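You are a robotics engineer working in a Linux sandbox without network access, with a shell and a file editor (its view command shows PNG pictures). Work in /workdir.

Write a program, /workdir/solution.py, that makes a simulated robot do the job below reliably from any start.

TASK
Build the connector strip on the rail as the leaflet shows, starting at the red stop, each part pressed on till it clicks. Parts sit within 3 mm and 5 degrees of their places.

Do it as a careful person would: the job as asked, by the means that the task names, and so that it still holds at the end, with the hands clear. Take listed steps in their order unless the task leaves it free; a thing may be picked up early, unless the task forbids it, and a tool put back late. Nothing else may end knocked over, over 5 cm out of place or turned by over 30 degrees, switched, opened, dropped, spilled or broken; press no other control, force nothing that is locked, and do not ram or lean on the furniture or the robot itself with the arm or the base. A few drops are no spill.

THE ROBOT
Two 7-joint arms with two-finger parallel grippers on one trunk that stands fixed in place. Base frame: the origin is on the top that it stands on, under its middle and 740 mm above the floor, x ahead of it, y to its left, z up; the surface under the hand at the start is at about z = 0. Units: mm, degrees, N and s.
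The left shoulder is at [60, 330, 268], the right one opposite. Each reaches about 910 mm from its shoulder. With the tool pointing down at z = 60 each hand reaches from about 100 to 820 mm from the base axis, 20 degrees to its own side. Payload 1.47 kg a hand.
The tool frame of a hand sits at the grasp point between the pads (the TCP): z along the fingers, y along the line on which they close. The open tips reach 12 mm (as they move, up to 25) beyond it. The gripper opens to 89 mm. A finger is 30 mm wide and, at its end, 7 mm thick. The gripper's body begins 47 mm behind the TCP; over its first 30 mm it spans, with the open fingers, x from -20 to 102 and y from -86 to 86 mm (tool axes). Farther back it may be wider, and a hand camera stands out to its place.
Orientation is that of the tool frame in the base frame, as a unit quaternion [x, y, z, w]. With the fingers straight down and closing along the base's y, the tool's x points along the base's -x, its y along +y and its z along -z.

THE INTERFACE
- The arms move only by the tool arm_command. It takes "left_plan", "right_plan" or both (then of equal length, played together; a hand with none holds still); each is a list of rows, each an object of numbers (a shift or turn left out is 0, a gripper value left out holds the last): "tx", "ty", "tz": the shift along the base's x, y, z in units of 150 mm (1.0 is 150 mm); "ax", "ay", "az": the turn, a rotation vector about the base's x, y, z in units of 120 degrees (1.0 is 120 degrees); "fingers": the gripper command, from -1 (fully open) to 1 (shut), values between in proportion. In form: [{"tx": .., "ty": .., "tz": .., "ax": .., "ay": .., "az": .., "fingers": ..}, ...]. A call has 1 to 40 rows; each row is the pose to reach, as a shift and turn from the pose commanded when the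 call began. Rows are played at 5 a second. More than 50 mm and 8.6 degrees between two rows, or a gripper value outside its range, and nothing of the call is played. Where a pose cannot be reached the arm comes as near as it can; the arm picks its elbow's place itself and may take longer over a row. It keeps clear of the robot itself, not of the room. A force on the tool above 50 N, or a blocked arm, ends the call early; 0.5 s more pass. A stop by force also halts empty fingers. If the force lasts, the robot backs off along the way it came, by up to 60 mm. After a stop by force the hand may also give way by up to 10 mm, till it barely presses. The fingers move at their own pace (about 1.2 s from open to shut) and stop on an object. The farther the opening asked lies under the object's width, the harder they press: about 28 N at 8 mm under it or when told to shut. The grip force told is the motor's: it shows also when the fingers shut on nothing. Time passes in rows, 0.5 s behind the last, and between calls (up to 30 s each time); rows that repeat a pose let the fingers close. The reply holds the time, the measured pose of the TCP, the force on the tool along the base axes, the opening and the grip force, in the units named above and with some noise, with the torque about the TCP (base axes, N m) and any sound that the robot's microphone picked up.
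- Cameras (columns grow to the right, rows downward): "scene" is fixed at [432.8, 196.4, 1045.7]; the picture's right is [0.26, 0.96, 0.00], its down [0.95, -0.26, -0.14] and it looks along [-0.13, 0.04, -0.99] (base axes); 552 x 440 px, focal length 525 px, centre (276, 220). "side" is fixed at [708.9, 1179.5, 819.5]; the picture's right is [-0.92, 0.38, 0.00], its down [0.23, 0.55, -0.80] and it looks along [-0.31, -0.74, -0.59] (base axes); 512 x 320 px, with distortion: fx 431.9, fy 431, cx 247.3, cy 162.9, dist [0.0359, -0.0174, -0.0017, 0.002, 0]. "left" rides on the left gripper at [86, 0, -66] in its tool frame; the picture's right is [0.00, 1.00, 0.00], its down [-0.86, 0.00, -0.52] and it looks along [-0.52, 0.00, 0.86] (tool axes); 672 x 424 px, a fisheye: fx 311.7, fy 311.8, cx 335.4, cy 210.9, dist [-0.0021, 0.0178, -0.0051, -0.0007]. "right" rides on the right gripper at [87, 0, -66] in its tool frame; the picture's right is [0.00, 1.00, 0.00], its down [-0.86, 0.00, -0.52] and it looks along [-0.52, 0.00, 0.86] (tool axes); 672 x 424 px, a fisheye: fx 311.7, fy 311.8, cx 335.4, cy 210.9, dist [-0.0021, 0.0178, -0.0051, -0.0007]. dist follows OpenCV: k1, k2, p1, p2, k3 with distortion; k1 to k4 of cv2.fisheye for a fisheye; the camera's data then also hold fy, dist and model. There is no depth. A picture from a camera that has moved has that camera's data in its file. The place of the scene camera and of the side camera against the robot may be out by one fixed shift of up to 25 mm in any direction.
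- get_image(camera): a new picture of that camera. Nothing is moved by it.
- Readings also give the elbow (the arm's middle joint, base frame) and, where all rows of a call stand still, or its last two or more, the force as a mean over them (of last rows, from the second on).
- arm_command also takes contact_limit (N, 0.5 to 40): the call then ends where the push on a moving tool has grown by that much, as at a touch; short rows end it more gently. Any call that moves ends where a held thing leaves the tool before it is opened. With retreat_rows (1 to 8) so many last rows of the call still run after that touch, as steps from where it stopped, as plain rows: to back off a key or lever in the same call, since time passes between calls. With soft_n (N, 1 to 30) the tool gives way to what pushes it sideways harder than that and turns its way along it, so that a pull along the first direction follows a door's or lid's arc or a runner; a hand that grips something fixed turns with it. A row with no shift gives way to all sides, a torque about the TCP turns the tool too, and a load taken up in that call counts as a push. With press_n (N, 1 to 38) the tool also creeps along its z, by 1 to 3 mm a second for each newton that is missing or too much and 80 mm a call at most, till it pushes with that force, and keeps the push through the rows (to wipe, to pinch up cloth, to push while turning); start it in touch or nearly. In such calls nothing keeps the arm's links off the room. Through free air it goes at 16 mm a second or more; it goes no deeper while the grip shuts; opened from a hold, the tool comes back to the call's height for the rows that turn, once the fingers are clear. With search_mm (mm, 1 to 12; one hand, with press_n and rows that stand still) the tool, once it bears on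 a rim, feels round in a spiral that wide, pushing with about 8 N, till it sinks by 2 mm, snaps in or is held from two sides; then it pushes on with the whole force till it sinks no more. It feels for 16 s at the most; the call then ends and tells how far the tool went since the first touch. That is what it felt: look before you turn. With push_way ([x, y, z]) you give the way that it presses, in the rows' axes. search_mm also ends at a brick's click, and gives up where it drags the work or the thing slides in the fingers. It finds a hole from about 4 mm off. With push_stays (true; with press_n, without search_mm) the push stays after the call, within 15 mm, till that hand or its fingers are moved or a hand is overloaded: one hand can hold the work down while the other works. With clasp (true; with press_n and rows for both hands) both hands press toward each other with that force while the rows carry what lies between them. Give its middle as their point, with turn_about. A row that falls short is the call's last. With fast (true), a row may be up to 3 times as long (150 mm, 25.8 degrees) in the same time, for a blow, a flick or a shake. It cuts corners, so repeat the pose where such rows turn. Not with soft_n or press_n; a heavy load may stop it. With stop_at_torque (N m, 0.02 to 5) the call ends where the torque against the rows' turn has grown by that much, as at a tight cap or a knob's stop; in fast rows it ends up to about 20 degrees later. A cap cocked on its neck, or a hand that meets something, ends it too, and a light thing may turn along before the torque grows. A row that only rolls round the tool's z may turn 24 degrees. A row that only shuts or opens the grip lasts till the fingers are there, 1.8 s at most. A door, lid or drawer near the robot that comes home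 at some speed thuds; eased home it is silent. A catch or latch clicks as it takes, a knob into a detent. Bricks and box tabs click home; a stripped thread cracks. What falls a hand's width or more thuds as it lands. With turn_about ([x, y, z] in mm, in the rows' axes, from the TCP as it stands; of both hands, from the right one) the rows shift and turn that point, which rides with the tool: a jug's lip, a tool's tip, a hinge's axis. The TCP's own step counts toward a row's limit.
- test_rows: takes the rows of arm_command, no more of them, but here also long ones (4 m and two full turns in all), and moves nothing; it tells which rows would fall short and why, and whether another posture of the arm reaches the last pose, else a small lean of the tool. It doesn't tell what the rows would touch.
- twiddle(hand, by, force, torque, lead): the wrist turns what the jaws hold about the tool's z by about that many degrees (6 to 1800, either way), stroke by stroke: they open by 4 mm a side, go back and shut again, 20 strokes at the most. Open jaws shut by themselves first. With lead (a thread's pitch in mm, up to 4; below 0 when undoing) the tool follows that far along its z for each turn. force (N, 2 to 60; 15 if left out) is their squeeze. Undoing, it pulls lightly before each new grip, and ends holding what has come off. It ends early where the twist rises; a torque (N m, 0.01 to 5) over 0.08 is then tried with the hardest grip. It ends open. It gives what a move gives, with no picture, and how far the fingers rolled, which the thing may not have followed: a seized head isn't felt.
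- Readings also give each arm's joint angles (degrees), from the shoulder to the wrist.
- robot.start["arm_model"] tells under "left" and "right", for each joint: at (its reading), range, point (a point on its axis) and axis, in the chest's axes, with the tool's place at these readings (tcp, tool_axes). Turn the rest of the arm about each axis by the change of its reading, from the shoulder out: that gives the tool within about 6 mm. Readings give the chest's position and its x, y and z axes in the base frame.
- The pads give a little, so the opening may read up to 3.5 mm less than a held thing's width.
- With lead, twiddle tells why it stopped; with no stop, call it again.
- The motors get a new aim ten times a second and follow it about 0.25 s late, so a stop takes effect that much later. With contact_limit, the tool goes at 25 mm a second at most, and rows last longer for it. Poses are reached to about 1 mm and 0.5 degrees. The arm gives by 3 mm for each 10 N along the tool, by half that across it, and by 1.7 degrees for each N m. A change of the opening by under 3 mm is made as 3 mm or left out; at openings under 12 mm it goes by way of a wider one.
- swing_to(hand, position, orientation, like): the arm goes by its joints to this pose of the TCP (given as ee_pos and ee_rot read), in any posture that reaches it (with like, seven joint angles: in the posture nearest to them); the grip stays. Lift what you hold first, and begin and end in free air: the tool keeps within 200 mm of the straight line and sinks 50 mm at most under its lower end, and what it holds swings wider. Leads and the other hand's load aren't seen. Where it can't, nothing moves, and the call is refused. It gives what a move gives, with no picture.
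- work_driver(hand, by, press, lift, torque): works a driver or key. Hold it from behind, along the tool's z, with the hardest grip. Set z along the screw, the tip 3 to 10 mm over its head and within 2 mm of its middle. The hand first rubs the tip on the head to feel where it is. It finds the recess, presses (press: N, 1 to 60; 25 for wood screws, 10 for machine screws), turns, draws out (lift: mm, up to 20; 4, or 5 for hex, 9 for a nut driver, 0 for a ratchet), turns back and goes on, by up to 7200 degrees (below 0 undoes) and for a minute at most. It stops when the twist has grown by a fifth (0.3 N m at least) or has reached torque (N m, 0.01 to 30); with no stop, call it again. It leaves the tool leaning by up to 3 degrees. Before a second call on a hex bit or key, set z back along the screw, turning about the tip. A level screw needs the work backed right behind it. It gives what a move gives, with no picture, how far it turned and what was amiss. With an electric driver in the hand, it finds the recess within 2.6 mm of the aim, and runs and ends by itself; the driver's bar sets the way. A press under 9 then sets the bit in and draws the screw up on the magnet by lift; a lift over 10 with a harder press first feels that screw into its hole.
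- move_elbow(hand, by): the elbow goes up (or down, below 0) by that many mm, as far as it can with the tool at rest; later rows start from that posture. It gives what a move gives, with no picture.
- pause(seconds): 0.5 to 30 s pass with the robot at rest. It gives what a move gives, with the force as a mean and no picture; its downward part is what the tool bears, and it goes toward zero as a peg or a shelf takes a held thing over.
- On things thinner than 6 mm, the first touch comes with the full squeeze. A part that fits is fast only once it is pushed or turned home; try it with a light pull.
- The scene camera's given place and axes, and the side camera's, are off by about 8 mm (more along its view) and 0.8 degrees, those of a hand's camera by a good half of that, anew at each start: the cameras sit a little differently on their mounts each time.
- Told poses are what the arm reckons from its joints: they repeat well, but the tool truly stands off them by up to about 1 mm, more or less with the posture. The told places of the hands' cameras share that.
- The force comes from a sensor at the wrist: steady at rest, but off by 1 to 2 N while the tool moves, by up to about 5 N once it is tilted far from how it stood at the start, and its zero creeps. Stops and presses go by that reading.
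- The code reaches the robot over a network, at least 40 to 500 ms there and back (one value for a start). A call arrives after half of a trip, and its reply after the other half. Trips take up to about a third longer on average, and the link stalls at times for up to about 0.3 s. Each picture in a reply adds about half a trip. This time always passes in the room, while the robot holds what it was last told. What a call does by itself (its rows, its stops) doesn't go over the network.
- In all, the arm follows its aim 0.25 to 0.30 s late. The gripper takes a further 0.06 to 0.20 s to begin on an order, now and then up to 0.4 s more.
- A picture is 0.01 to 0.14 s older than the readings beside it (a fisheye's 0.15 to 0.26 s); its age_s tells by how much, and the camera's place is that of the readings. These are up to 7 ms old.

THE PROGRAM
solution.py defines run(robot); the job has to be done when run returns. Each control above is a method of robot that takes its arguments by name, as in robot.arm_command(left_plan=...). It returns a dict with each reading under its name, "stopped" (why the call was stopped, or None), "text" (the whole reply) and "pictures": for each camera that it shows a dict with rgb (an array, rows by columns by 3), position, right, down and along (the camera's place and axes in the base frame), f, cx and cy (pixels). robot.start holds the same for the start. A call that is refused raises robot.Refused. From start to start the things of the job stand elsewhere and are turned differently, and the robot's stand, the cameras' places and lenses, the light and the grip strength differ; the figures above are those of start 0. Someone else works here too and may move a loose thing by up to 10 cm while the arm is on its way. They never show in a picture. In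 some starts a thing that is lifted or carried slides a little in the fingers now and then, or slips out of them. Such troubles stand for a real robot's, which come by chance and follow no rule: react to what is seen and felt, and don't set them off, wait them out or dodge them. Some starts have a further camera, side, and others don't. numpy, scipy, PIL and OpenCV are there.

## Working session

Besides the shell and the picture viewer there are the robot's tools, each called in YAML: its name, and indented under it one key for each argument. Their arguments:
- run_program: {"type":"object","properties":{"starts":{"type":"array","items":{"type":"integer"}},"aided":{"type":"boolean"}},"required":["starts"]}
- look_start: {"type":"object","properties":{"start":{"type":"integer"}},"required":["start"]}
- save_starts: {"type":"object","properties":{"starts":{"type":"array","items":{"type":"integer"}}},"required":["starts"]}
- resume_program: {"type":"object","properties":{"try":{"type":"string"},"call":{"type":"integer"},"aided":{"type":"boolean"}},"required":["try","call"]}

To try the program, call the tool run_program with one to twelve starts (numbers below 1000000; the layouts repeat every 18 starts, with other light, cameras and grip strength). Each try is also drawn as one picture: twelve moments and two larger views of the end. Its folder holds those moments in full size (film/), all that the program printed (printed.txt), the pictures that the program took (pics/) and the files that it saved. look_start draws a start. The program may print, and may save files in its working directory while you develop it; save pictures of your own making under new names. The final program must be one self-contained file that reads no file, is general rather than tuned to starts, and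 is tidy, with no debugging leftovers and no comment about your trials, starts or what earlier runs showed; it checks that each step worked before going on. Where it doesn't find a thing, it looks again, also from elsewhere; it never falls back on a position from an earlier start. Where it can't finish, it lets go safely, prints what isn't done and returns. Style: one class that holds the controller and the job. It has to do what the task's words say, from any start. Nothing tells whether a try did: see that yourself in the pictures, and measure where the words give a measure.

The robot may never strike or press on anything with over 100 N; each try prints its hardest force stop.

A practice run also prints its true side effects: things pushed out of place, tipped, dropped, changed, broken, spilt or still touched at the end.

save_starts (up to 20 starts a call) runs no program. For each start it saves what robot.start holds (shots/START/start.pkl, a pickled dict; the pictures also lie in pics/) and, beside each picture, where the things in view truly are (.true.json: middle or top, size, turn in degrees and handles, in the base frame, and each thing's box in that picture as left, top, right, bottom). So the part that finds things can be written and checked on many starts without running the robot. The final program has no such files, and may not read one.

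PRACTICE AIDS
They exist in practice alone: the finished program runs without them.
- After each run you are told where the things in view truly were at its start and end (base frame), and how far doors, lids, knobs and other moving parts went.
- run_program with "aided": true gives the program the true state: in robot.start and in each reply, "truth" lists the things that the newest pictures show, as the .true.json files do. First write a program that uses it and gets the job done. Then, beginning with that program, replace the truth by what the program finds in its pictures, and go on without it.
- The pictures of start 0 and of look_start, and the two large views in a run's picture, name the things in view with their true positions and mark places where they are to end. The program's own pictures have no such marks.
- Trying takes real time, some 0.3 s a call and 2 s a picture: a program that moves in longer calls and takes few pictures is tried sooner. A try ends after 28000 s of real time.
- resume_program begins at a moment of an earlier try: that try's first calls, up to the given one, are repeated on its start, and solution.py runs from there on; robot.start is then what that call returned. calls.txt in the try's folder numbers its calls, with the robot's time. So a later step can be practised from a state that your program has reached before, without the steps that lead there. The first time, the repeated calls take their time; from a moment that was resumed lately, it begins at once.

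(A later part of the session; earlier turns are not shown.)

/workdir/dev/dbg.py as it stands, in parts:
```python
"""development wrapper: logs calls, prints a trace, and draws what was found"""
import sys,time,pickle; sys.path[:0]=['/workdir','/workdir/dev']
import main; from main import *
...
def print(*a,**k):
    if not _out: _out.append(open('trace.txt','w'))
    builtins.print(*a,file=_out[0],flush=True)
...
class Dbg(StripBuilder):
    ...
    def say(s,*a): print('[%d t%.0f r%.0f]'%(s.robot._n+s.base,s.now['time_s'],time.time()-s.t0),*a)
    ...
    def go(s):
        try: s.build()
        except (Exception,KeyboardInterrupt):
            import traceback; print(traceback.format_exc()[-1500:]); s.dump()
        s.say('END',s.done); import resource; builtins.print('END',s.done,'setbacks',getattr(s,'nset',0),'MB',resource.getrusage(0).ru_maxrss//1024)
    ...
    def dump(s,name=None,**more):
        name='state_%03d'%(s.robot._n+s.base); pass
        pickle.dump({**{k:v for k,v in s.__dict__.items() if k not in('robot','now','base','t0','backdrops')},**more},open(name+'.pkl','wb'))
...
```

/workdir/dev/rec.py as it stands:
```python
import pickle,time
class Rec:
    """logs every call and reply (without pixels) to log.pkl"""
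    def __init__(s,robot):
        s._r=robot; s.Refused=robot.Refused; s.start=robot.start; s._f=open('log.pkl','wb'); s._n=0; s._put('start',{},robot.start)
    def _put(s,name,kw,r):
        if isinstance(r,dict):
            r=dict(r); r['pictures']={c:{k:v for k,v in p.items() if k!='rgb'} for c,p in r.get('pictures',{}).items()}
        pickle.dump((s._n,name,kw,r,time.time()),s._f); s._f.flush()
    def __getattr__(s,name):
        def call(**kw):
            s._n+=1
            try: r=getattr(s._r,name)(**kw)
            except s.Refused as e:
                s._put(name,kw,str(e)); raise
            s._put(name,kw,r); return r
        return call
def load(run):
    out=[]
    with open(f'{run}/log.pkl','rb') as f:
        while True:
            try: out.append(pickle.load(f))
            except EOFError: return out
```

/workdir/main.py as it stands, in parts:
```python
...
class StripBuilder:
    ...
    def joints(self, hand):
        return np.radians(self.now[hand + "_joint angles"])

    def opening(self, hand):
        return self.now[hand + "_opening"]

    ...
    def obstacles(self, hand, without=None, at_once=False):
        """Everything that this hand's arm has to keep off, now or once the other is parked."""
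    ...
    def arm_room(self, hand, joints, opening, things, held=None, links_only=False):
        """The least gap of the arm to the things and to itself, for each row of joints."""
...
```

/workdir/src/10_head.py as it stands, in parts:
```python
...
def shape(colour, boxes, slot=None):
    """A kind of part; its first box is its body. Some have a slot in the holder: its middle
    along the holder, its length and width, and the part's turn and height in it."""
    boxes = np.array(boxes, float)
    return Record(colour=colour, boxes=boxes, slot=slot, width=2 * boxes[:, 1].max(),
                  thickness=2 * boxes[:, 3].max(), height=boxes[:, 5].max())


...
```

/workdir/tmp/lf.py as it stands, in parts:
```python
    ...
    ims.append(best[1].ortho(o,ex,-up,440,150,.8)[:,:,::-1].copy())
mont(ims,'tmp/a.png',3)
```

View /workdir/runs/039_start238/film.png

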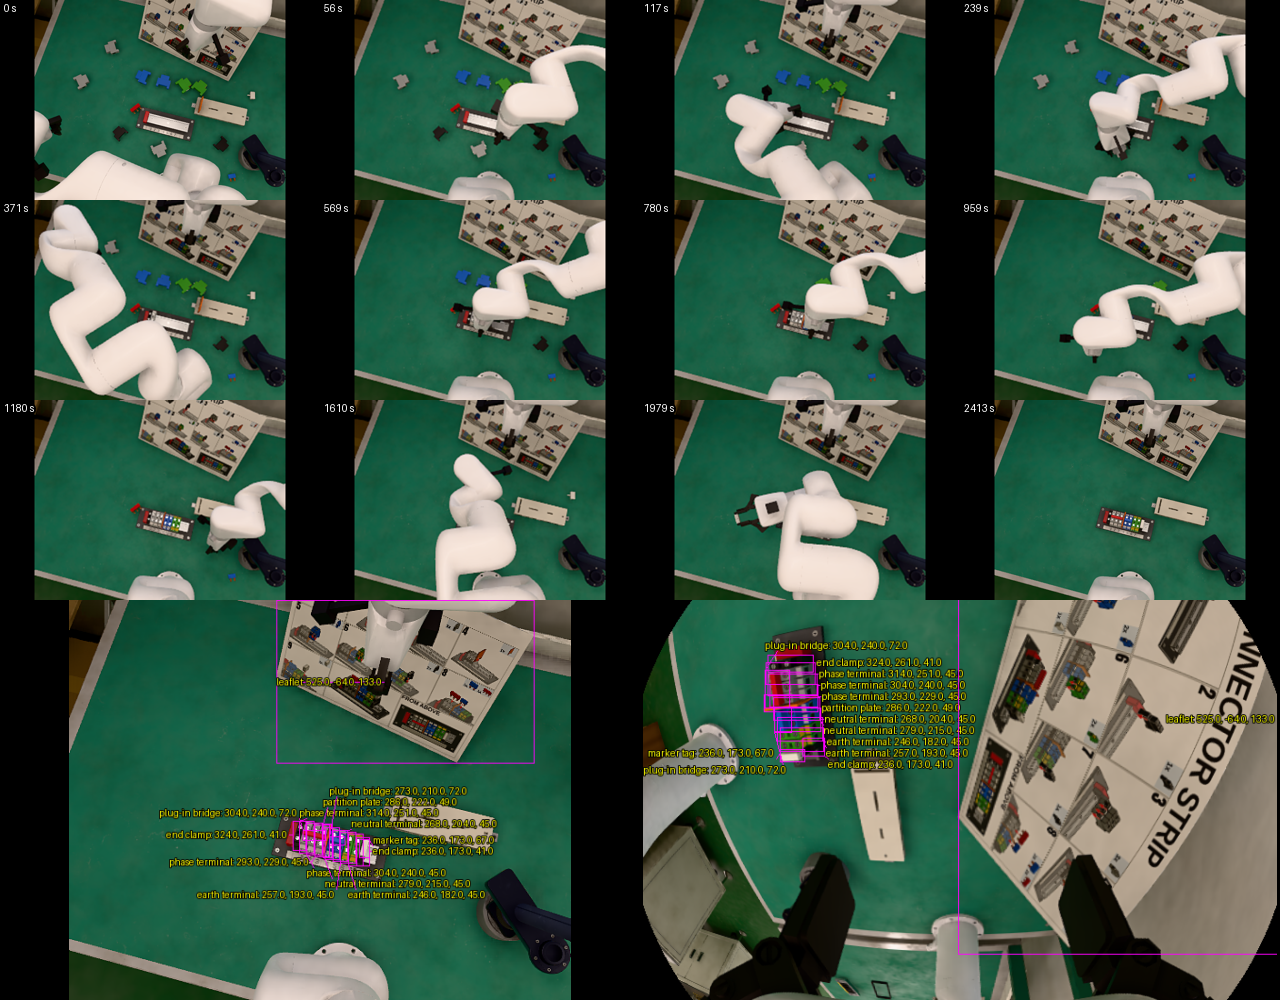

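```bash
cd /workdir; cp main.py solution.py; cp main.py tmp/final_v4.py; python -c "import solution"
```

```text
(no output)
```

run_program:
  starts: [306,307,314,317,318,323]

```text
start 306: the program ran to its end; ended at 1660 s after 1060 calls; force stops 0; side effects: none; picture: runs/040_start306/film.png
truly, at the start (base frame, mm): end clamp middle [547.0, 443.0, 6.0], turned -18.0 degrees; phase terminal middle [315.0, 421.0, 8.0], turned -83.0 degrees; phase terminal middle [124.0, 246.0, 8.0], turned 131.0 degrees; phase terminal middle [417.0, 328.0, 8.0], turned -120.0 degrees; partition plate middle [267.0, 65.0, 34.0], turned -135.0 degrees; neutral terminal middle [248.0, 342.0, 8.0], turned -89.0 degrees; neutral terminal middle [481.0, 515.0, 8.0], turned -56.0 degrees; earth terminal middle [444.0, 235.0, 8.0], turned -60.0 degrees; earth terminal middle [69.0, 109.0, 8.0], turned 131.0 degrees; end clamp middle [386.0, 136.0, 6.0], turned 95.0 degrees; plug-in bridge middle [334.0, 183.0, 4.0], turned 126.0 degrees; plug-in bridge middle [310.0, -3.0, 4.0], turned 170.0 degrees; marker tag middle [82.0, -161.0, 6.0], turned 165.0 degrees; leaflet middle [578.0, 59.0, 133.0], turned -134.0 degrees
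truly, at the end (base frame, mm): end clamp middle [236.0, 173.0, 41.0], turned 45.0 degrees; phase terminal middle [314.0, 251.0, 45.0], turned -135.0 degrees; phase terminal middle [304.0, 240.0, 45.0], turned -135.0 degrees; phase terminal middle [293.0, 229.0, 45.0], turned 45.0 degrees; partition plate middle [286.0, 222.0, 49.0], turned -135.0 degrees; neutral terminal middle [279.0, 215.0, 45.0], turned 45.0 degrees; neutral terminal middle [268.0, 204.0, 45.0], turned 45.0 degrees; earth terminal middle [257.0, 193.0, 45.0], turned -135.0 degrees; earth terminal middle [246.0, 182.0, 45.0], turned -135.0 degrees; end clamp middle [324.0, 261.0, 41.0], turned -135.0 degrees; plug-in bridge middle [304.0, 240.0, 72.0], turned -135.0 degrees; plug-in bridge middle [273.0, 210.0, 72.0], turned -135.0 degrees; marker tag middle [236.0, 173.0, 67.0], turned -135.0 degrees; leaflet middle [578.0, 59.0, 133.0], turned -134.0 degrees
setback with 2 of 13 parts home: the part is not where it was
the strip is built: every part has clicked home

start 307: the program ran to its end; ended at 1654 s after 1134 calls; force stops 0; side effects: none; picture: runs/040_start307/film.png
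truly, at the start (base frame, mm): end clamp middle [380.0, -171.0, 6.0], turned -80.0 degrees; phase terminal middle [362.0, 132.0, 8.0], turned -177.0 degrees; phase terminal middle [288.0, 4.0, 8.0], turned 129.0 degrees; phase terminal middle [185.0, 232.0, 8.0], turned 136.0 degrees; partition plate middle [293.0, -215.0, 34.0], turned -90.0 degrees; neutral terminal middle [92.0, -445.0, 8.0], turned -119.0 degrees; neutral terminal middle [105.0, 3.0, 8.0], turned -10.0 degrees; earth terminal middle [187.0, 139.0, 8.0], turned 61.0 degrees; earth terminal middle [366.0, -446.0, 8.0], turned -31.0 degrees; end clamp middle [335.0, -99.0, 6.0], turned 13.0 degrees; plug-in bridge middle [369.0, -238.0, 4.0], turned 17.0 degrees; plug-in bridge middle [263.0, -142.0, 4.0], turned -142.0 degrees; marker tag middle [360.0, -365.0, 6.0], turned 158.0 degrees; leaflet middle [532.0, -34.0, 133.0], turned -88.0 degrees
truly, at the end (base frame, mm): end clamp middle [195.0, -161.0, 41.0], turned 90.0 degrees; phase terminal middle [195.0, -66.0, 45.0], turned 90.0 degrees; phase terminal middle [195.0, -50.0, 45.0], turned -90.0 degrees; phase terminal middle [195.0, -81.0, 45.0], turned -90.0 degrees; partition plate middle [195.0, -91.0, 49.0], turned -90.0 degrees; neutral terminal middle [195.0, -116.0, 45.0], turned -90.0 degrees; neutral terminal middle [195.0, -101.0, 45.0], turned -90.0 degrees; earth terminal middle [195.0, -132.0, 45.0], turned -89.0 degrees; earth terminal middle [195.0, -147.0, 45.0], turned 90.0 degrees; end clamp middle [195.0, -36.0, 41.0], turned 90.0 degrees; plug-in bridge middle [195.0, -66.0, 72.0], turned -90.0 degrees; plug-in bridge middle [195.0, -109.0, 72.0], turned -90.0 degrees; marker tag middle [195.0, -161.0, 67.0],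 turned -91.0 degrees; leaflet middle [532.0, -34.0, 133.0], turned -88.0 degrees
setback with 0 of 13 parts home: the part is not where it was
setback with 7 of 13 parts home: there is no way to the part's next place
the strip is built: every part has clicked home

start 314: the program ran to its end; ended at 1879 s after 1298 calls; force stops 0; side effects: none; picture: runs/040_start314/film.png
truly, at the start (base frame, mm): end clamp middle [349.0, 163.0, 6.0], turned 42.0 degrees; phase terminal middle [371.0, 278.0, 8.0], turned -23.0 degrees; phase terminal middle [292.0, 369.0, 8.0], turned -148.0 degrees; phase terminal middle [270.0, 255.0, 8.0], turned 176.0 degrees; partition plate middle [293.0, 85.0, 34.0], turned -90.0 degrees; neutral terminal middle [109.0, -26.0, 8.0], turned 94.0 degrees; neutral terminal middle [279.0, 587.0, 8.0], turned 27.0 degrees; earth terminal middle [69.0, 168.0, 26.0], turned 3.0 degrees; earth terminal middle [386.0, -67.0, 8.0], turned -73.0 degrees; end clamp middle [138.0, -113.0, 6.0], turned 111.0 degrees; plug-in bridge middle [398.0, 40.0, 4.0], turned 162.0 degrees; plug-in bridge middle [238.0, -124.0, 4.0], turned -11.0 degrees; marker tag middle [213.0, 10.0, 6.0], turned -103.0 degrees; leaflet middle [539.0, 303.0, 133.0], turned -86.0 degrees
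truly, at the end (base frame, mm): end clamp middle [195.0, 264.0, 41.0], turned -90.0 degrees; phase terminal middle [195.0, 234.0, 45.0], turned -90.0 degrees; phase terminal middle [195.0, 219.0, 45.0], turned 90.0 degrees; phase terminal middle [195.0, 250.0, 45.0], turned -90.0 degrees; partition plate middle [195.0, 209.0, 49.0], turned -90.0 degrees; neutral terminal middle [195.0, 199.0, 45.0], turned -90.0 degrees; neutral terminal middle [195.0, 184.0, 45.0], turned 90.0 degrees; earth terminal middle [195.0, 168.0, 45.0], turned -90.0 degrees; earth terminal middle [195.0, 153.0, 45.0], turned -90.0 degrees; end clamp middle [195.0, 139.0, 41.0], turned -90.0 degrees; plug-in bridge middle [195.0, 234.0, 72.0], turned -90.0 degrees; plug-in bridge middle [195.0, 191.0, 72.0], turned -90.0 degrees; marker tag middle [195.0, 139.0, 67.0], turned -90.0 degrees
setback with 2 of 13 parts home: the part slipped out of the fingers
setback with 5 of 13 parts home: the part slipped out of the fingers
setback with 12 of 13 parts home: the part slipped out of the fingers
setback with 12 of 13 parts home: the pins did not find their slots
setback with 12 of 13 parts home: the part is not where it was
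the strip is built: every part has clicked home

start 317: the program ran to its end; ended at 1735 s after 1145 calls; force stops 0; side effects: none; picture: runs/040_start317/film.png
truly, at the start (base frame, mm): end clamp middle [336.0, 95.0, 6.0], turned 12.0 degrees; phase terminal middle [174.0, 87.0, 8.0], turned -77.0 degrees; phase terminal middle [288.0, 22.0, 8.0], turned 104.0 degrees; phase terminal middle [348.0, 182.0, 8.0], turned -115.0 degrees; partition plate middle [293.0, -215.0, 34.0], turned -90.0 degrees; neutral terminal middle [293.0, -57.0, 8.0], turned 0.0 degrees; neutral terminal middle [385.0, -117.0, 8.0], turned -80.0 degrees; earth terminal middle [120.0, -10.0, 8.0], turned 93.0 degrees; earth terminal middle [2.0, -233.0, 8.0], turned 0.0 degrees; end clamp middle [66.0, -129.0, 6.0], turned 23.0 degrees; plug-in bridge middle [277.0, -136.0, 4.0], turned 101.0 degrees; plug-in bridge middle [113.0, -448.0, 4.0], turned 128.0 degrees; marker tag middle [228.0, -437.0, 6.0], turned 168.0 degrees; leaflet middle [554.0, -2.0, 133.0], turned -83.0 degrees
truly, at the end (base frame, mm): end clamp middle [195.0, -161.0, 41.0], turned -90.0 degrees; phase terminal middle [195.0, -66.0, 45.0], turned 90.0 degrees; phase terminal middle [195.0, -50.0, 45.0], turned -90.0 degrees; phase terminal middle [195.0, -81.0, 45.0], turned -90.0 degrees; partition plate middle [195.0, -91.0, 49.0], turned -90.0 degrees; neutral terminal middle [195.0, -101.0, 45.0], turned -90.0 degrees; neutral terminal middle [195.0, -116.0, 45.0], turned -90.0 degrees; earth terminal middle [195.0, -132.0, 45.0], turned 90.0 degrees; earth terminal middle [195.0, -147.0, 45.0], turned -90.0 degrees; end clamp middle [195.0, -36.0, 41.0], turned 90.0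 degrees; plug-in bridge middle [195.0, -66.0, 72.0], turned 90.0 degrees; plug-in bridge middle [195.0, -109.0, 72.0], turned -90.0 degrees; marker tag middle [195.0, -161.0, 67.0], turned -90.0 degrees; leaflet middle [554.0, -2.0, 133.0], turned -83.0 degrees
setback with 0 of 13 parts home: the fingers touched something on their way down
setback with 7 of 13 parts home: there is no way to the part's next place
setback with 10 of 13 parts home: the part slipped out of the fingers
the strip is built: every part has clicked home

start 318: the program ran to its end; ended at 1800 s after 1176 calls; force stops 0; side effects: none; picture: runs/040_start318/film.png
truly, at the start (base frame, mm): end clamp middle [237.0, 374.0, 6.0], turned -136.0 degrees; phase terminal middle [136.0, 442.0, 8.0], turned -77.0 degrees; phase terminal middle [71.0, 222.0, 8.0], turned 75.0 degrees; phase terminal middle [277.0, 519.0, 8.0], turned -119.0 degrees; partition plate middle [293.0, 85.0, 34.0], turned -90.0 degrees; neutral terminal middle [296.0, 294.0, 8.0], turned -79.0 degrees; neutral terminal middle [384.0, 310.0, 8.0], turned 86.0 degrees; earth terminal middle [32.0, 131.0, 8.0], turned 140.0 degrees; earth terminal middle [288.0, -194.0, 8.0], turned 94.0 degrees; end clamp middle [143.0, -82.0, 6.0], turned 88.0 degrees; plug-in bridge middle [398.0, 86.0, 4.0], turned -90.0 degrees; plug-in bridge middle [160.0, 39.0, 4.0], turned -167.0 degrees; marker tag middle [375.0, -45.0, 6.0], turned -65.0 degrees; leaflet middle [563.0, 148.0, 133.0], turned -79.0 degrees
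truly, at the end (base frame, mm): end clamp middle [195.0, 264.0, 41.0], turned 90.0 degrees; phase terminal middle [195.0, 250.0, 45.0], turned -90.0 degrees; phase terminal middle [195.0, 234.0, 45.0], turned -90.0 degrees; phase terminal middle [195.0, 219.0, 45.0], turned -90.0 degrees; partition plate middle [195.0, 209.0, 49.0], turned -90.0 degrees; neutral terminal middle [195.0, 199.0, 45.0], turned 90.0 degrees; neutral terminal middle [195.0, 184.0, 45.0], turned -90.0 degrees; earth terminal middle [195.0, 168.0, 45.0], turned -90.0 degrees; earth terminal middle [195.0, 153.0, 45.0], turned -90.0 degrees; end clamp middle [195.0, 139.0, 41.0], turned -90.0 degrees; plug-in bridge middle [195.0, 234.0, 72.0], turned -90.0 degrees; plug-in bridge middle [195.0, 191.0, 72.0], turned -90.0 degrees; marker tag middle [195.0, 139.0, 67.0], turned 90.0 degrees
the strip is built: every part has clicked home

start 323: the program ran to its end; ended at 1626 s after 1041 calls; force stops 0; side effects: none; picture: runs/040_start323/film.png
truly, at the start (base frame, mm): end clamp middle [371.0, 539.0, 6.0], turned -109.0 degrees; phase terminal middle [356.0, 428.0, 8.0], turned -53.0 degrees; phase terminal middle [40.0, 486.0, 8.0], turned 113.0 degrees; phase terminal middle [308.0, 219.0, 8.0], turned 149.0 degrees; partition plate middle [293.0, 85.0, 34.0], turned -90.0 degrees; neutral terminal middle [382.0, 126.0, 8.0], turned -12.0 degrees; neutral terminal middle [250.0, 410.0, 8.0], turned -86.0 degrees; earth terminal middle [193.0, 493.0, 8.0], turned -161.0 degrees; earth terminal middle [59.0, 166.0, 8.0], turned 145.0 degrees; end clamp middle [142.0, -91.0, 6.0], turned -9.0 degrees; plug-in bridge middle [332.0, 323.0, 4.0], turned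 -127.0 degrees; plug-in bridge middle [137.0, 62.0, 4.0], turned -37.0 degrees; marker tag middle [363.0, -126.0, 6.0], turned 12.0 degrees; leaflet middle [549.0, 91.0, 133.0], turned -81.0 degrees
truly, at the end (base frame, mm): end clamp middle [195.0, 264.0, 41.0], turned -90.0 degrees; phase terminal middle [195.0, 234.0, 45.0], turned -90.0 degrees; phase terminal middle [195.0, 219.0, 45.0], turned 90.0 degrees; phase terminal middle [195.0, 250.0, 45.0], turned 90.0 degrees; partition plate middle [195.0, 209.0, 49.0], turned -90.0 degrees; neutral terminal middle [195.0, 199.0, 45.0], turned 90.0 degrees; neutral terminal middle [195.0, 184.0, 45.0], turned 90.0 degrees; earth terminal middle [195.0, 153.0, 45.0], turned -90.0 degrees; earth terminal middle [195.0, 168.0, 45.0], turned 90.0 degrees; end clamp middle [195.0, 139.0, 41.0], turned 90.0 degrees; plug-in bridge middle [195.0, 234.0, 72.0], turned -90.0 degrees; plug-in bridge middle [195.0, 191.0, 72.0], turned -90.0 degrees; marker tag middle [195.0, 139.0, 67.0], turned -90.0 degrees
setback with 9 of 13 parts home: no end clamp was found
the strip is built: every part has clicked home
```

```bash
cd /workdir; cat > tmp/c1.py <<'E'
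import sys,glob,os
r=sys.argv[1]
L=[l.split() for l in open(f'runs/{r}/calls.txt')]
F=sorted(int(os.path.basename(f).split('_')[0]) for f in glob.glob(f'runs/{r}/pics/*.png') if not os.path.basename(f).startswith('000'))
g=[int(l[0]) for l in L if l[3]=='get_image']
off=[f-c for f,c in zip(F,g)]
print(r,'refusals',[(c,b-a) for c,a,b in zip(g[1:],off,off[1:]) if b-a>=3],'total',off[-1])
print('  gaps',[(int(l[0]),round(float(l[1])-float(k[1]))) for k,l in zip(L,L[1:]) if float(l[1])-float(k[1])>8])
E
for r in 039_start236 040_start307 040_start317 034_start230 034_start222 040_start318; do python tmp/c1.py $r; done
```

```text
039_start236 refusals [(202, 3)] total 73
  gaps [(37, 10), (67, 10), (81, 9), (209, 25), (237, 11), (395, 9), (643, 13), (834, 8)]
040_start307 refusals [(59, 3), (102, 3), (177, 3), (256, 3)] total 68
  gaps [(627, 9), (702, 10)]
040_start317 refusals [] total 68
  gaps [(620, 10), (730, 33), (900, 9)]
034_start230 refusals [(77, 5), (119, 3), (231, 4)] total 74
  gaps [(93, 10), (766, 8), (835, 9)]
034_start222 refusals [(116, 3), (187, 3), (1068, 3)] total 70
  gaps [(35, 8), (88, 9), (124, 32)]
040_start318 refusals [(73, 4)] total 67
  gaps [(57, 29), (539, 9)]
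```

```bash
cd /workdir; cat > solution.py <<'E'
import sys; sys.path[:0]=['/workdir/dev']
from dbg import *
class Probe(Dbg):
    def route(s,h,goal,slack):
        t=time.time(); p=super().route(h,goal,slack)
        if s.held is not None and (p is None or slack>20):
            pair=np.array([s.joints(h),goal])
            s.say('NOTE route',h,slack,p and len(p),'%.1fs'%(time.time()-t),np.degrees(pair).round().astype(int).tolist(),s.arm_room(h,pair,s.opening(h),s.obstacles(h,at_once=True),s.held).round(1))
            s.dump(goal=goal)
        return p
    def swing(s,h,goal):
        n=len(s.refused[h]); r=super().swing(h,goal)
        if not r: s.say('NOTE swing failed',s.held and s.held.kind,np.degrees(s.joints(h)).round().astype(int).tolist(),np.degrees(goal).round().astype(int).tolist())
        return r
    def deliveries(s,*a):
        r=super().deliveries(*a); s.say('NOTE deliveries',len(r)); return r
    def report(s,e):
        super().report(e)
        if 'no way' in str(e) or s.done>8: raise KeyboardInterrupt
def run(robot): Probe(robot).go()
E
```

```text
(no output)
```

run_program:
  starts: [317,307,236]
  aided: true

```text
start 317: the program ran to its end; ended at 1413 s after 936 calls; force stops 0; side effects: none; picture: runs/041_start317/film.png
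truly, at the start (base frame, mm): end clamp middle [336.0, 95.0, 6.0], turned 12.0 degrees; phase terminal middle [174.0, 87.0, 8.0], turned -77.0 degrees; phase terminal middle [288.0, 22.0, 8.0], turned 104.0 degrees; phase terminal middle [348.0, 182.0, 8.0], turned -115.0 degrees; partition plate middle [293.0, -215.0, 34.0], turned -90.0 degrees; neutral terminal middle [293.0, -57.0, 8.0], turned 0.0 degrees; neutral terminal middle [385.0, -117.0, 8.0], turned -80.0 degrees; earth terminal middle [120.0, -10.0, 8.0], turned 93.0 degrees; earth terminal middle [2.0, -233.0, 8.0], turned 0.0 degrees; end clamp middle [66.0, -129.0, 6.0], turned 23.0 degrees; plug-in bridge middle [277.0, -136.0, 4.0], turned 101.0 degrees; plug-in bridge middle [113.0, -448.0, 4.0], turned 128.0 degrees; marker tag middle [228.0, -437.0, 6.0], turned 168.0 degrees; leaflet middle [554.0, -2.0, 133.0], turned -83.0 degrees
truly, at the end (base frame, mm): end clamp middle [195.0, -161.0, 41.0], turned -90.0 degrees; phase terminal middle [195.0, -66.0, 45.0], turned -90.0 degrees; phase terminal middle [195.0, -50.0, 45.0], turned -90.0 degrees; phase terminal middle [195.0, -81.0, 45.0], turned -90.0 degrees; partition plate middle [195.0, -91.0, 49.0], turned -89.0 degrees; neutral terminal middle [195.0, -101.0, 45.0], turned -90.0 degrees; neutral terminal middle [195.0, -116.0, 45.0], turned -90.0 degrees; earth terminal middle [195.0, -147.0, 45.0], turned -90.0 degrees; earth terminal middle [195.0, -132.0, 45.0], turned -90.0 degrees; end clamp middle [195.0, -36.0, 41.0], turned -90.0 degrees; plug-in bridge middle [293.0, -270.0, 19.0], turned -90.0 degrees; plug-in bridge middle [113.0, -448.0, 4.0], turned 128.0 degrees; marker tag middle [228.0, -437.0, 6.0], turned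 168.0 degrees; leaflet middle [554.0, -2.0, 133.0], turned -83.0 degrees
END 10 setbacks 6 MB 305

start 307: the program ran to its end; ended at 932 s after 620 calls; force stops 0; side effects: ts block is still touched; picture: runs/041_start307/film.png
truly, at the start (base frame, mm): end clamp middle [380.0, -171.0, 6.0], turned -80.0 degrees; phase terminal middle [362.0, 132.0, 8.0], turned -177.0 degrees; phase terminal middle [288.0, 4.0, 8.0], turned 129.0 degrees; phase terminal middle [185.0, 232.0, 8.0], turned 136.0 degrees; partition plate middle [293.0, -215.0, 34.0], turned -90.0 degrees; neutral terminal middle [92.0, -445.0, 8.0], turned -119.0 degrees; neutral terminal middle [105.0, 3.0, 8.0], turned -10.0 degrees; earth terminal middle [187.0, 139.0, 8.0], turned 61.0 degrees; earth terminal middle [366.0, -446.0, 8.0], turned -31.0 degrees; end clamp middle [335.0, -99.0, 6.0], turned 13.0 degrees; plug-in bridge middle [369.0, -238.0, 4.0], turned 17.0 degrees; plug-in bridge middle [263.0, -142.0, 4.0], turned -142.0 degrees; marker tag middle [360.0, -365.0, 6.0], turned 158.0 degrees; leaflet middle [532.0, -34.0, 133.0], turned -88.0 degrees
truly, at the end (base frame, mm): end clamp middle [380.0, -171.0, 6.0], turned -80.0 degrees; phase terminal middle [195.0, -66.0, 45.0], turned 90.0 degrees; phase terminal middle [195.0, -50.0, 45.0], turned 90.0 degrees; phase terminal middle [195.0, -81.0, 45.0], turned -90.0 degrees; partition plate middle [195.0, -91.0, 49.0], turned -90.0 degrees; neutral terminal middle [195.0, -116.0, 45.0], turned -90.0 degrees; neutral terminal middle [195.0, -101.0, 45.0], turned 90.0 degrees; earth terminal middle [195.0, -134.0, 119.0], turned -90.0 degrees; earth terminal middle [366.0, -446.0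, 8.0], turned -31.0 degrees; end clamp middle [195.0, -36.0, 41.0], turned 90.0 degrees; plug-in bridge middle [369.0, -238.0, 4.0], turned 17.0 degrees; plug-in bridge middle [263.0, -142.0, 4.0], turned -142.0 degrees; marker tag middle [360.0, -365.0, 6.0], turned 158.0 degrees; leaflet middle [532.0, -34.0, 133.0], turned -88.0 degrees
END 7 setbacks 1 MB 277

start 236: the program ran to its end; ended at 420 s after 206 calls; force stops 0; side effects: ts block is still touched; picture: runs/041_start236/film.png
truly, at the start (base frame, mm): end clamp middle [439.0, 447.0, 6.0], turned -110.0 degrees; phase terminal middle [544.0, 398.0, 8.0], turned -165.0 degrees; phase terminal middle [384.0, 164.0, 8.0], turned -47.0 degrees; phase terminal middle [490.0, 235.0, 8.0], turned -119.0 degrees; partition plate middle [267.0, 65.0, 34.0], turned -135.0 degrees; neutral terminal middle [126.0, 130.0, 8.0], turned -113.0 degrees; neutral terminal middle [179.0, 247.0, 8.0], turned 141.0 degrees; earth terminal middle [225.0, 364.0, 8.0], turned 38.0 degrees; earth terminal middle [64.0, -112.0, 8.0], turned 65.0 degrees; end clamp middle [277.0, 315.0, 6.0], turned -171.0 degrees; plug-in bridge middle [321.0, 7.0, 4.0], turned 38.0 degrees; plug-in bridge middle [318.0, 124.0, 4.0], turned 170.0 degrees; marker tag middle [329.0, -161.0, 6.0], turned 122.0 degrees; leaflet middle [575.0, 8.0, 133.0], turned -140.0 degrees
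truly, at the end (base frame, mm): end clamp middle [439.0, 447.0, 6.0], turned -110.0 degrees; phase terminal middle [544.0, 398.0, 8.0], turned -165.0 degrees; phase terminal middle [383.0, 163.0, 82.0], turned -139.0 degrees; phase terminal middle [490.0, 235.0, 8.0], turned -119.0 degrees; partition plate middle [267.0, 65.0, 34.0], turned -135.0 degrees; neutral terminal middle [126.0, 130.0, 8.0], turned -113.0 degrees; neutral terminal middle [179.0, 247.0, 8.0], turned 141.0 degrees; earth terminal middle [225.0, 364.0, 8.0], turned 38.0 degrees; earth terminal middle [64.0, -112.0, 8.0], turned 65.0 degrees; end clamp middle [324.0, 261.0, 41.0], turned 45.0 degrees; plug-in bridge middle [321.0, 7.0, 4.0], turned 38.0 degrees; plug-in bridge middle [318.0, 124.0, 4.0], turned 170.0 degrees; marker tag middle [329.0, -161.0, 6.0], turned 122.0 degrees; leaflet middle [575.0, 8.0, 133.0], turned -140.0 degrees
END 1 setbacks 1 MB 308
```

```bash
cd /workdir; cp tmp/final_v4.py solution.py; for s in 317 307 236; do echo == $s; grep -E "STEP|SETBACK|SLID|NOTE (route|swing|deliv)" runs/041_start$s/trace.txt | grep -B12 "no way" | cut -c1-200; done
```

```text
== 317
== 307
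[519 t790 r1201] STEP 6 neutral terminal stand right 65>25 [  90. -445.    7.] [ 518. -522.    0.]
[543 t824 r1243] STEP 6 neutral terminal seat right 0>0 [ 518. -522.   26.] [ 195. -117.   19.]
[583 t878 r1335] STEP 7 earth terminal stand right 30>60 [188. 137.   7.] [314.  -4.   0.]
[604 t910 r1375] STEP 7 earth terminal seat right 0>0 [314.  -4.  26.] [ 195. -132.   19.]
[618 t930 r1405] NOTE swing failed earth terminal [112, -74, -51, 163, -49, 85, 8] [116, -78, -53, 162, -52, 89, 12]
[619 t931 r1406] NOTE swing failed earth terminal [112, -74, -51, 163, -49, 85, 8] [116, -78, -53, 162, -52, 89, 12]
[620 t932 r1407] NOTE swing failed earth terminal [112, -74, -51, 163, -49, 85, 8] [116, -78, -53, 162, -52, 89, 12]
[620 t932 r1407] NOTE deliveries 0
[620 t932 r1407] NOTE deliveries 0
[620 t932 r1407] NOTE deliveries 0
[620 t932 r1407] NOTE deliveries 0
[620 t932 r1407] NOTE deliveries 0
[620 t932 r1407] SETBACK there is no way to the part's next place
== 236
[107 t232 r292] STEP 0 end clamp stand left 30>60 [401. 349.   6.] [420. 321.   0.]
[155 t328 r405] STEP 0 end clamp seat left 0>0 [420. 321.  22.] [325. 261.  19.]
[191 t390 r516] STEP 1 phase terminal stand right 30>60 [384. 164.   8.] [ -7. 170.   0.]
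[206 t420 r550] NOTE route right 20 None 3.6s [[47, 30, 0, 101, 39, 54, 70], [154, 40, -38, 108, -36, 67, 130]] [55.5  6.9]
[206 t420 r555] NOTE route right 80 None 5.0s [[47, 30, 0, 101, 39, 54, 70], [154, 40, -38, 108, -36, 67, 130]] [55.5  6.9]
[206 t420 r561] NOTE route right 200 None 5.7s [[47, 30, 0, 101, 39, 54, 70], [154, 40, -38, 108, -36, 67, 130]] [55.5  6.9]
[206 t420 r566] NOTE route right inf None 5.3s [[47, 30, 0, 101, 39, 54, 70], [154, 40, -38, 108, -36, 67, 130]] [55.5  6.9]
[206 t420 r566] NOTE deliveries 0
[206 t420 r566] NOTE deliveries 0
[206 t420 r566] NOTE deliveries 0
[206 t420 r566] NOTE deliveries 0
[206 t420 r566] NOTE deliveries 0
[206 t420 r566] SETBACK there is no way to the part's next place
```

```bash
cd /workdir; cmp solution.py main.py && cmp solution.py runs/040_start306/solution.py && echo final in place
```

```text
final in place
```

run_program:
  starts: [321,309,315,316,320,312]

```text
start 321: the program ran to its end; ended at 1588 s after 1053 calls; force stops 0; side effects: none; picture: runs/042_start321/film.png
truly, at the start (base frame, mm): end clamp middle [383.0, 83.0, 6.0], turned -40.0 degrees; phase terminal middle [416.0, 228.0, 8.0], turned 147.0 degrees; phase terminal middle [447.0, 140.0, 8.0], turned 143.0 degrees; phase terminal middle [545.0, 255.0, 8.0], turned -159.0 degrees; partition plate middle [267.0, 65.0, 34.0], turned -135.0 degrees; neutral terminal middle [309.0, 146.0, 8.0], turned -54.0 degrees; neutral terminal middle [570.0, 434.0, 8.0], turned 88.0 degrees; earth terminal middle [447.0, 385.0, 8.0], turned -169.0 degrees; earth terminal middle [128.0, -79.0, 26.0], turned 62.0 degrees; end clamp middle [90.0, 107.0, 6.0], turned 67.0 degrees; plug-in bridge middle [371.0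, 180.0, 4.0], turned 134.0 degrees; plug-in bridge middle [157.0, 176.0, 7.0], turned -160.0 degrees; marker tag middle [195.0, -184.0, 6.0], turned 154.0 degrees; leaflet middle [587.0, 17.0, 133.0], turned -125.0 degrees
truly, at the end (base frame, mm): end clamp middle [324.0, 261.0, 41.0], turned 45.0 degrees; phase terminal middle [314.0, 251.0, 45.0], turned -135.0 degrees; phase terminal middle [304.0, 240.0, 45.0], turned -135.0 degrees; phase terminal middle [293.0, 229.0, 45.0], turned 45.0 degrees; partition plate middle [286.0, 222.0, 49.0], turned -135.0 degrees; neutral terminal middle [279.0, 215.0, 45.0], turned -135.0 degrees; neutral terminal middle [268.0, 204.0, 45.0], turned -135.0 degrees; earth terminal middle [246.0, 182.0, 45.0], turned 45.0 degrees; earth terminal middle [257.0, 193.0, 45.0], turned 45.0 degrees; end clamp middle [236.0, 173.0, 41.0], turned 45.0 degrees; plug-in bridge middle [304.0, 240.0, 72.0], turned -135.0 degrees; plug-in bridge middle [273.0, 210.0, 72.0], turned -135.0 degrees; marker tag middle [236.0, 173.0, 67.0], turned -135.0 degrees; leaflet middle [587.0, 17.0, 133.0], turned -125.0 degrees
setback with 5 of 13 parts home: there is no way to the part's next place
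the strip is built: every part has clicked home

start 309: the program ran to its end; ended at 1734 s after 1167 calls; force stops 0; side effects: none; picture: runs/042_start309/film.png
truly, at the start (base frame, mm): end clamp middle [228.0, 334.0, 6.0], turned -40.0 degrees; phase terminal middle [508.0, 263.0, 8.0], turned -94.0 degrees; phase terminal middle [338.0, 29.0, 8.0], turned 113.0 degrees; phase terminal middle [548.0, 417.0, 8.0], turned 159.0 degrees; partition plate middle [267.0, 65.0, 34.0], turned -135.0 degrees; neutral terminal middle [372.0, 363.0, 8.0], turned -125.0 degrees; neutral terminal middle [357.0, 137.0, 8.0], turned -159.0 degrees; earth terminal middle [417.0, 228.0, 8.0], turned 74.0 degrees; earth terminal middle [99.0, 70.0, 8.0], turned -145.0 degrees; end clamp middle [186.0, -185.0, 6.0], turned 175.0 degrees; plug-in bridge middle [70.0, -51.0, 4.0], turned 140.0 degrees; plug-in bridge middle [33.0, 141.0, 4.0], turned -135.0 degrees; marker tag middle [138.0, 247.0, 6.0], turned 121.0 degrees; leaflet middle [507.0, -38.0, 133.0], turned -134.0 degrees
truly, at the end (base frame, mm): end clamp middle [324.0, 261.0, 41.0], turned 45.0 degrees; phase terminal middle [314.0, 251.0, 45.0], turned -135.0 degrees; phase terminal middle [304.0, 240.0, 45.0], turned -135.0 degrees; phase terminal middle [293.0, 229.0, 45.0], turned -135.0 degrees; partition plate middle [286.0, 222.0, 49.0], turned -134.0 degrees; neutral terminal middle [268.0, 204.0, 45.0], turned 45.0 degrees; neutral terminal middle [279.0, 215.0, 45.0], turned 45.0 degrees; earth terminal middle [257.0, 193.0, 45.0], turned 45.0 degrees; earth terminal middle [246.0, 182.0, 45.0], turned 45.0 degrees; end clamp middle [236.0, 173.0, 41.0], turned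 -135.0 degrees; plug-in bridge middle [304.0, 240.0, 72.0], turned -135.0 degrees; plug-in bridge middle [273.0, 210.0, 72.0], turned -135.0 degrees; marker tag middle [236.0, 173.0, 67.0], turned -135.0 degrees; leaflet middle [507.0, -38.0, 133.0], turned -134.0 degrees
setback with 2 of 13 parts home: the part is not where it was
setback with 5 of 13 parts home: the part slipped out of the fingers
the strip is built: every part has clicked home

start 315: the program ran to its end; ended at 1824 s after 1000 calls; force stops 0; side effects: none; picture: runs/042_start315/film.png
truly, at the start (base frame, mm): end clamp middle [460.0, 447.0, 6.0], turned 132.0 degrees; phase terminal middle [465.0, 205.0, 8.0], turned 19.0 degrees; phase terminal middle [539.0, 367.0, 8.0], turned -43.0 degrees; phase terminal middle [585.0, 245.0, 8.0], turned -26.0 degrees; partition plate middle [267.0, 65.0, 34.0], turned -135.0 degrees; neutral terminal middle [113.0, 185.0, 8.0], turned -80.0 degrees; neutral terminal middle [372.0, 387.0, 8.0], turned 82.0 degrees; earth terminal middle [366.0, 102.0, 8.0], turned -5.0 degrees; earth terminal middle [123.0, 76.0, 8.0], turned 43.0 degrees; end clamp middle [5.0, 170.0, 6.0], turned 170.0 degrees; plug-in bridge middle [76.0, -57.0, 4.0], turned -82.0 degrees; plug-in bridge middle [207.0, 319.0, 4.0], turned -179.0 degrees; marker tag middle [282.0, -73.0, 6.0], turned 126.0 degrees; leaflet middle [538.0, -37.0, 133.0], turned -137.0 degrees
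truly, at the end (base frame, mm): end clamp middle [324.0, 261.0, 41.0], turned 45.0 degrees; phase terminal middle [314.0, 251.0, 45.0], turned -135.0 degrees; phase terminal middle [304.0, 240.0, 45.0], turned 45.0 degrees; phase terminal middle [293.0, 229.0, 45.0], turned 45.0 degrees; partition plate middle [286.0, 222.0, 49.0], turned -135.0 degrees; neutral terminal middle [279.0, 215.0, 45.0], turned 45.0 degrees; neutral terminal middle [268.0, 204.0, 45.0], turned 45.0 degrees; earth terminal middle [257.0, 193.0, 45.0], turned 45.0 degrees; earth terminal middle [246.0, 182.0, 45.0], turned -135.0 degrees; end clamp middle [236.0, 173.0, 41.0], turned 45.0 degrees; plug-in bridge middle [304.0, 240.0, 72.0], turned 45.0 degrees; plug-in bridge middle [273.0, 210.0, 72.0], turned -135.0 degrees; marker tag middle [236.0, 173.0, 67.0], turned -135.0 degrees; leaflet middle [538.0, -37.0, 133.0], turned -137.0 degrees
the strip is built: every part has clicked home

start 316: the program ran to its end; ended at 1649 s after 1126 calls; force stops 0; side effects: none; picture: runs/042_start316/film.png
truly, at the start (base frame, mm): end clamp middle [335.0, 52.0, 6.0], turned 0.0 degrees; phase terminal middle [486.0, 325.0, 8.0], turned -67.0 degrees; phase terminal middle [217.0, 286.0, 8.0], turned -146.0 degrees; phase terminal middle [285.0, 351.0, 8.0], turned -96.0 degrees; partition plate middle [197.0, -6.0, 34.0], turned -135.0 degrees; neutral terminal middle [413.0, 99.0, 8.0], turned 121.0 degrees; neutral terminal middle [255.0, 30.0, 8.0], turned 17.0 degrees; earth terminal middle [421.0, 245.0, 8.0], turned 95.0 degrees; earth terminal middle [-70.0, 83.0, 8.0], turned -68.0 degrees; end clamp middle [8.0, 145.0, 6.0], turned 97.0 degrees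; plug-in bridge middle [118.0, 159.0, 4.0], turned 156.0 degrees; plug-in bridge middle [341.0, 170.0, 4.0], turned 48.0 degrees; marker tag middle [136.0, 49.0, 9.0], turned -132.0 degrees; leaflet middle [496.0, -77.0, 133.0], turned -125.0 degrees
truly, at the end (base frame, mm): end clamp middle [254.0, 190.0, 41.0], turned -135.0 degrees; phase terminal middle [222.0, 158.0, 45.0], turned -135.0 degrees; phase terminal middle [244.0, 180.0, 45.0], turned 45.0 degrees; phase terminal middle [233.0, 169.0, 45.0], turned -135.0 degrees; partition plate middle [215.0, 151.0, 49.0], turned -135.0 degrees; neutral terminal middle [197.0, 133.0, 45.0], turned 45.0 degrees; neutral terminal middle [208.0, 144.0, 45.0], turned -135.0 degrees; earth terminal middle [175.0, 112.0, 45.0], turned -135.0 degrees; earth terminal middle [186.0, 123.0, 45.0], turned 45.0 degrees; end clamp middle [165.0, 102.0, 41.0], turned 45.0 degrees; plug-in bridge middle [233.0, 169.0, 72.0], turned -135.0 degrees; plug-in bridge middle [203.0, 139.0, 72.0], turned -135.0 degrees; marker tag middle [165.0, 102.0, 67.0], turned 45.0 degrees; leaflet middle [496.0, -77.0, 133.0], turned -125.0 degrees
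setback with 0 of 13 parts home: there is no way to the part's next place
setback with 5 of 13 parts home: the part slipped out of the fingers
setback with 7 of 13 parts home: the part slipped out of the fingers
the strip is built: every part has clicked home

start 320: the program ran to its end; ended at 2111 s after 1370 calls; force stops 0; side effects: none; picture: runs/042_start320/film.png
truly, at the start (base frame, mm): end clamp middle [369.0, -164.0, 6.0], turned -157.0 degrees; phase terminal middle [381.0, 54.0, 8.0], turned 28.0 degrees; phase terminal middle [287.0, -109.0, 8.0], turned -26.0 degrees; phase terminal middle [264.0, 255.0, 8.0], turned 167.0 degrees; partition plate middle [293.0, -215.0, 34.0], turned -90.0 degrees; neutral terminal middle [294.0, -25.0, 8.0], turned -28.0 degrees; neutral terminal middle [166.0, 96.0, 8.0], turned 134.0 degrees; earth terminal middle [21.0, 190.0, 8.0], turned -173.0 degrees; earth terminal middle [408.0, -436.0, 8.0], turned -83.0 degrees; end clamp middle [374.0, -274.0, 6.0], turned 25.0 degrees; plug-in bridge middle [193.0, -284.0, 4.0], turned -45.0 degrees; plug-in bridge middle [360.0, -372.0, 4.0], turned 10.0 degrees; marker tag middle [241.0, -174.0, 9.0], turned -7.0 degrees; leaflet middle [558.0, -132.0, 133.0], turned -98.0 degrees
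truly, at the end (base frame, mm): end clamp middle [195.0, -36.0, 41.0], turned 90.0 degrees; phase terminal middle [195.0, -66.0, 45.0], turned 90.0 degrees; phase terminal middle [195.0, -50.0, 45.0], turned 90.0 degrees; phase terminal middle [195.0, -81.0, 45.0], turned -89.0 degrees; partition plate middle [195.0, -91.0, 49.0], turned -89.0 degrees; neutral terminal middle [195.0, -101.0, 45.0], turned -90.0 degrees; neutral terminal middle [195.0, -116.0, 45.0], turned -89.0 degrees; earth terminal middle [195.0, -147.0, 45.0], turned -90.0 degrees; earth terminal middle [195.0, -132.0, 45.0], turned 90.0 degrees; end clamp middle [195.0, -161.0, 41.0], turned -90.0 degrees; plug-in bridge middle [195.0, -66.0, 72.0], turned -90.0 degrees; plug-in bridge middle [195.0, -109.0, 72.0], turned -90.0 degrees; marker tag middle [195.0, -161.0, 67.0], turned 91.0 degrees
setback with 0 of 13 parts home: the fingers touched something on their way down
setback with 0 of 13 parts home: the part is not where it was
setback with 12 of 13 parts home: the pins did not find their slots
the strip is built: every part has clicked home

start 312: the program ran to its end; ended at 1876 s after 1112 calls; force stops 0; side effects: none; picture: runs/042_start312/film.png
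truly, at the start (base frame, mm): end clamp middle [105.0, 139.0, 6.0], turned 152.0 degrees; phase terminal middle [100.0, -226.0, 8.0], turned -132.0 degrees; phase terminal middle [262.0, 129.0, 8.0], turned -80.0 degrees; phase terminal middle [345.0, 202.0, 8.0], turned 123.0 degrees; partition plate middle [293.0, -215.0, 34.0], turned -90.0 degrees; neutral terminal middle [185.0, -401.0, 8.0], turned -32.0 degrees; neutral terminal middle [332.0, -16.0, 8.0], turned 112.0 degrees; earth terminal middle [362.0, -122.0, 8.0], turned -165.0 degrees; earth terminal middle [425.0, -404.0, 8.0], turned -63.0 degrees; end clamp middle [361.0, -301.0, 6.0], turned -163.0 degrees; plug-in bridge middle [83.0, -119.0, 4.0], turned -135.0 degrees; plug-in bridge middle [242.0, -58.0, 8.0], turned 74.0 degrees; marker tag middle [192.0, -470.0, 6.0], turned 84.0 degrees; leaflet middle [550.0, -29.0, 133.0], turned -100.0 degrees
truly, at the end (base frame, mm): end clamp middle [195.0, -36.0, 41.0], turned 90.0 degrees; phase terminal middle [195.0, -66.0, 45.0], turned -90.0 degrees; phase terminal middle [195.0, -50.0, 45.0], turned 90.0 degrees; phase terminal middle [195.0, -81.0, 45.0], turned -90.0 degrees; partition plate middle [195.0, -91.0, 49.0], turned -90.0 degrees; neutral terminal middle [195.0, -116.0, 45.0], turned 90.0 degrees; neutral terminal middle [195.0, -101.0, 45.0], turned -89.0 degrees; earth terminal middle [195.0, -132.0, 45.0], turned 90.0 degrees; earth terminal middle [195.0, -147.0, 45.0], turned 90.0 degrees; end clamp middle [195.0, -161.0, 41.0], turned -90.0 degrees; plug-in bridge middle [195.0, -66.0, 72.0], turned -90.0 degrees; plug-in bridge middle [195.0, -109.0, 72.0], turned -90.0 degrees; marker tag middle [195.0, -161.0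, 67.0], turned 90.0 degrees; leaflet middle [550.0, -29.0, 133.0], turned -100.0 degrees
setback with 2 of 13 parts home: the part is not where it was
setback with 7 of 13 parts home: the part slipped out of the fingers
setback with 7 of 13 parts home: the part slipped out of the fingers
the strip is built: every part has clicked home
```

```bash
cd /workdir; cmp solution.py runs/042_start312/solution.py && cmp solution.py runs/040_start306/solution.py && echo "solution.py is the tried file"; cat runs/04[02]_start*/printed.txt | sed 's/.*parts home: //' | sort | uniq -c | sort -rn; grep -l slipped runs/04[02]_start*/printed.txt | wc -l; python - <<'E'
import glob,cv2,numpy as np
T=[]
for d in sorted(glob.glob('runs/04[02]_start*')):
    f=sorted(glob.glob(d+'/pics/*.png'),key=lambda f:int(f.split('/')[-1].split('_')[0]))[-1]
    im=cv2.imread(f); h,w=im.shape[:2]
    c=cv2.resize(im[h//2-110:h//2+110,w//2-130:w//2+130],None,fx=1.5,fy=1.5,interpolation=cv2.INTER_CUBIC)
    cv2.putText(c,d[-3:],(5,22),0,0.7,(0,255,255),2); T.append(c)
cv2.imwrite('tmp/a.png',np.vstack([np.hstack(T[i:i+4]) for i in(0,4,8)]))
E
```

```text
solution.py is the tried file
     12 the strip is built: every part has clicked home
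      9 the part slipped out of the fingers
      6 the part is not where it was
      4 there is no way to the part's next place
      2 the pins did not find their slots
      2 the fingers touched something on their way down
      1 no end clamp was found
5
```

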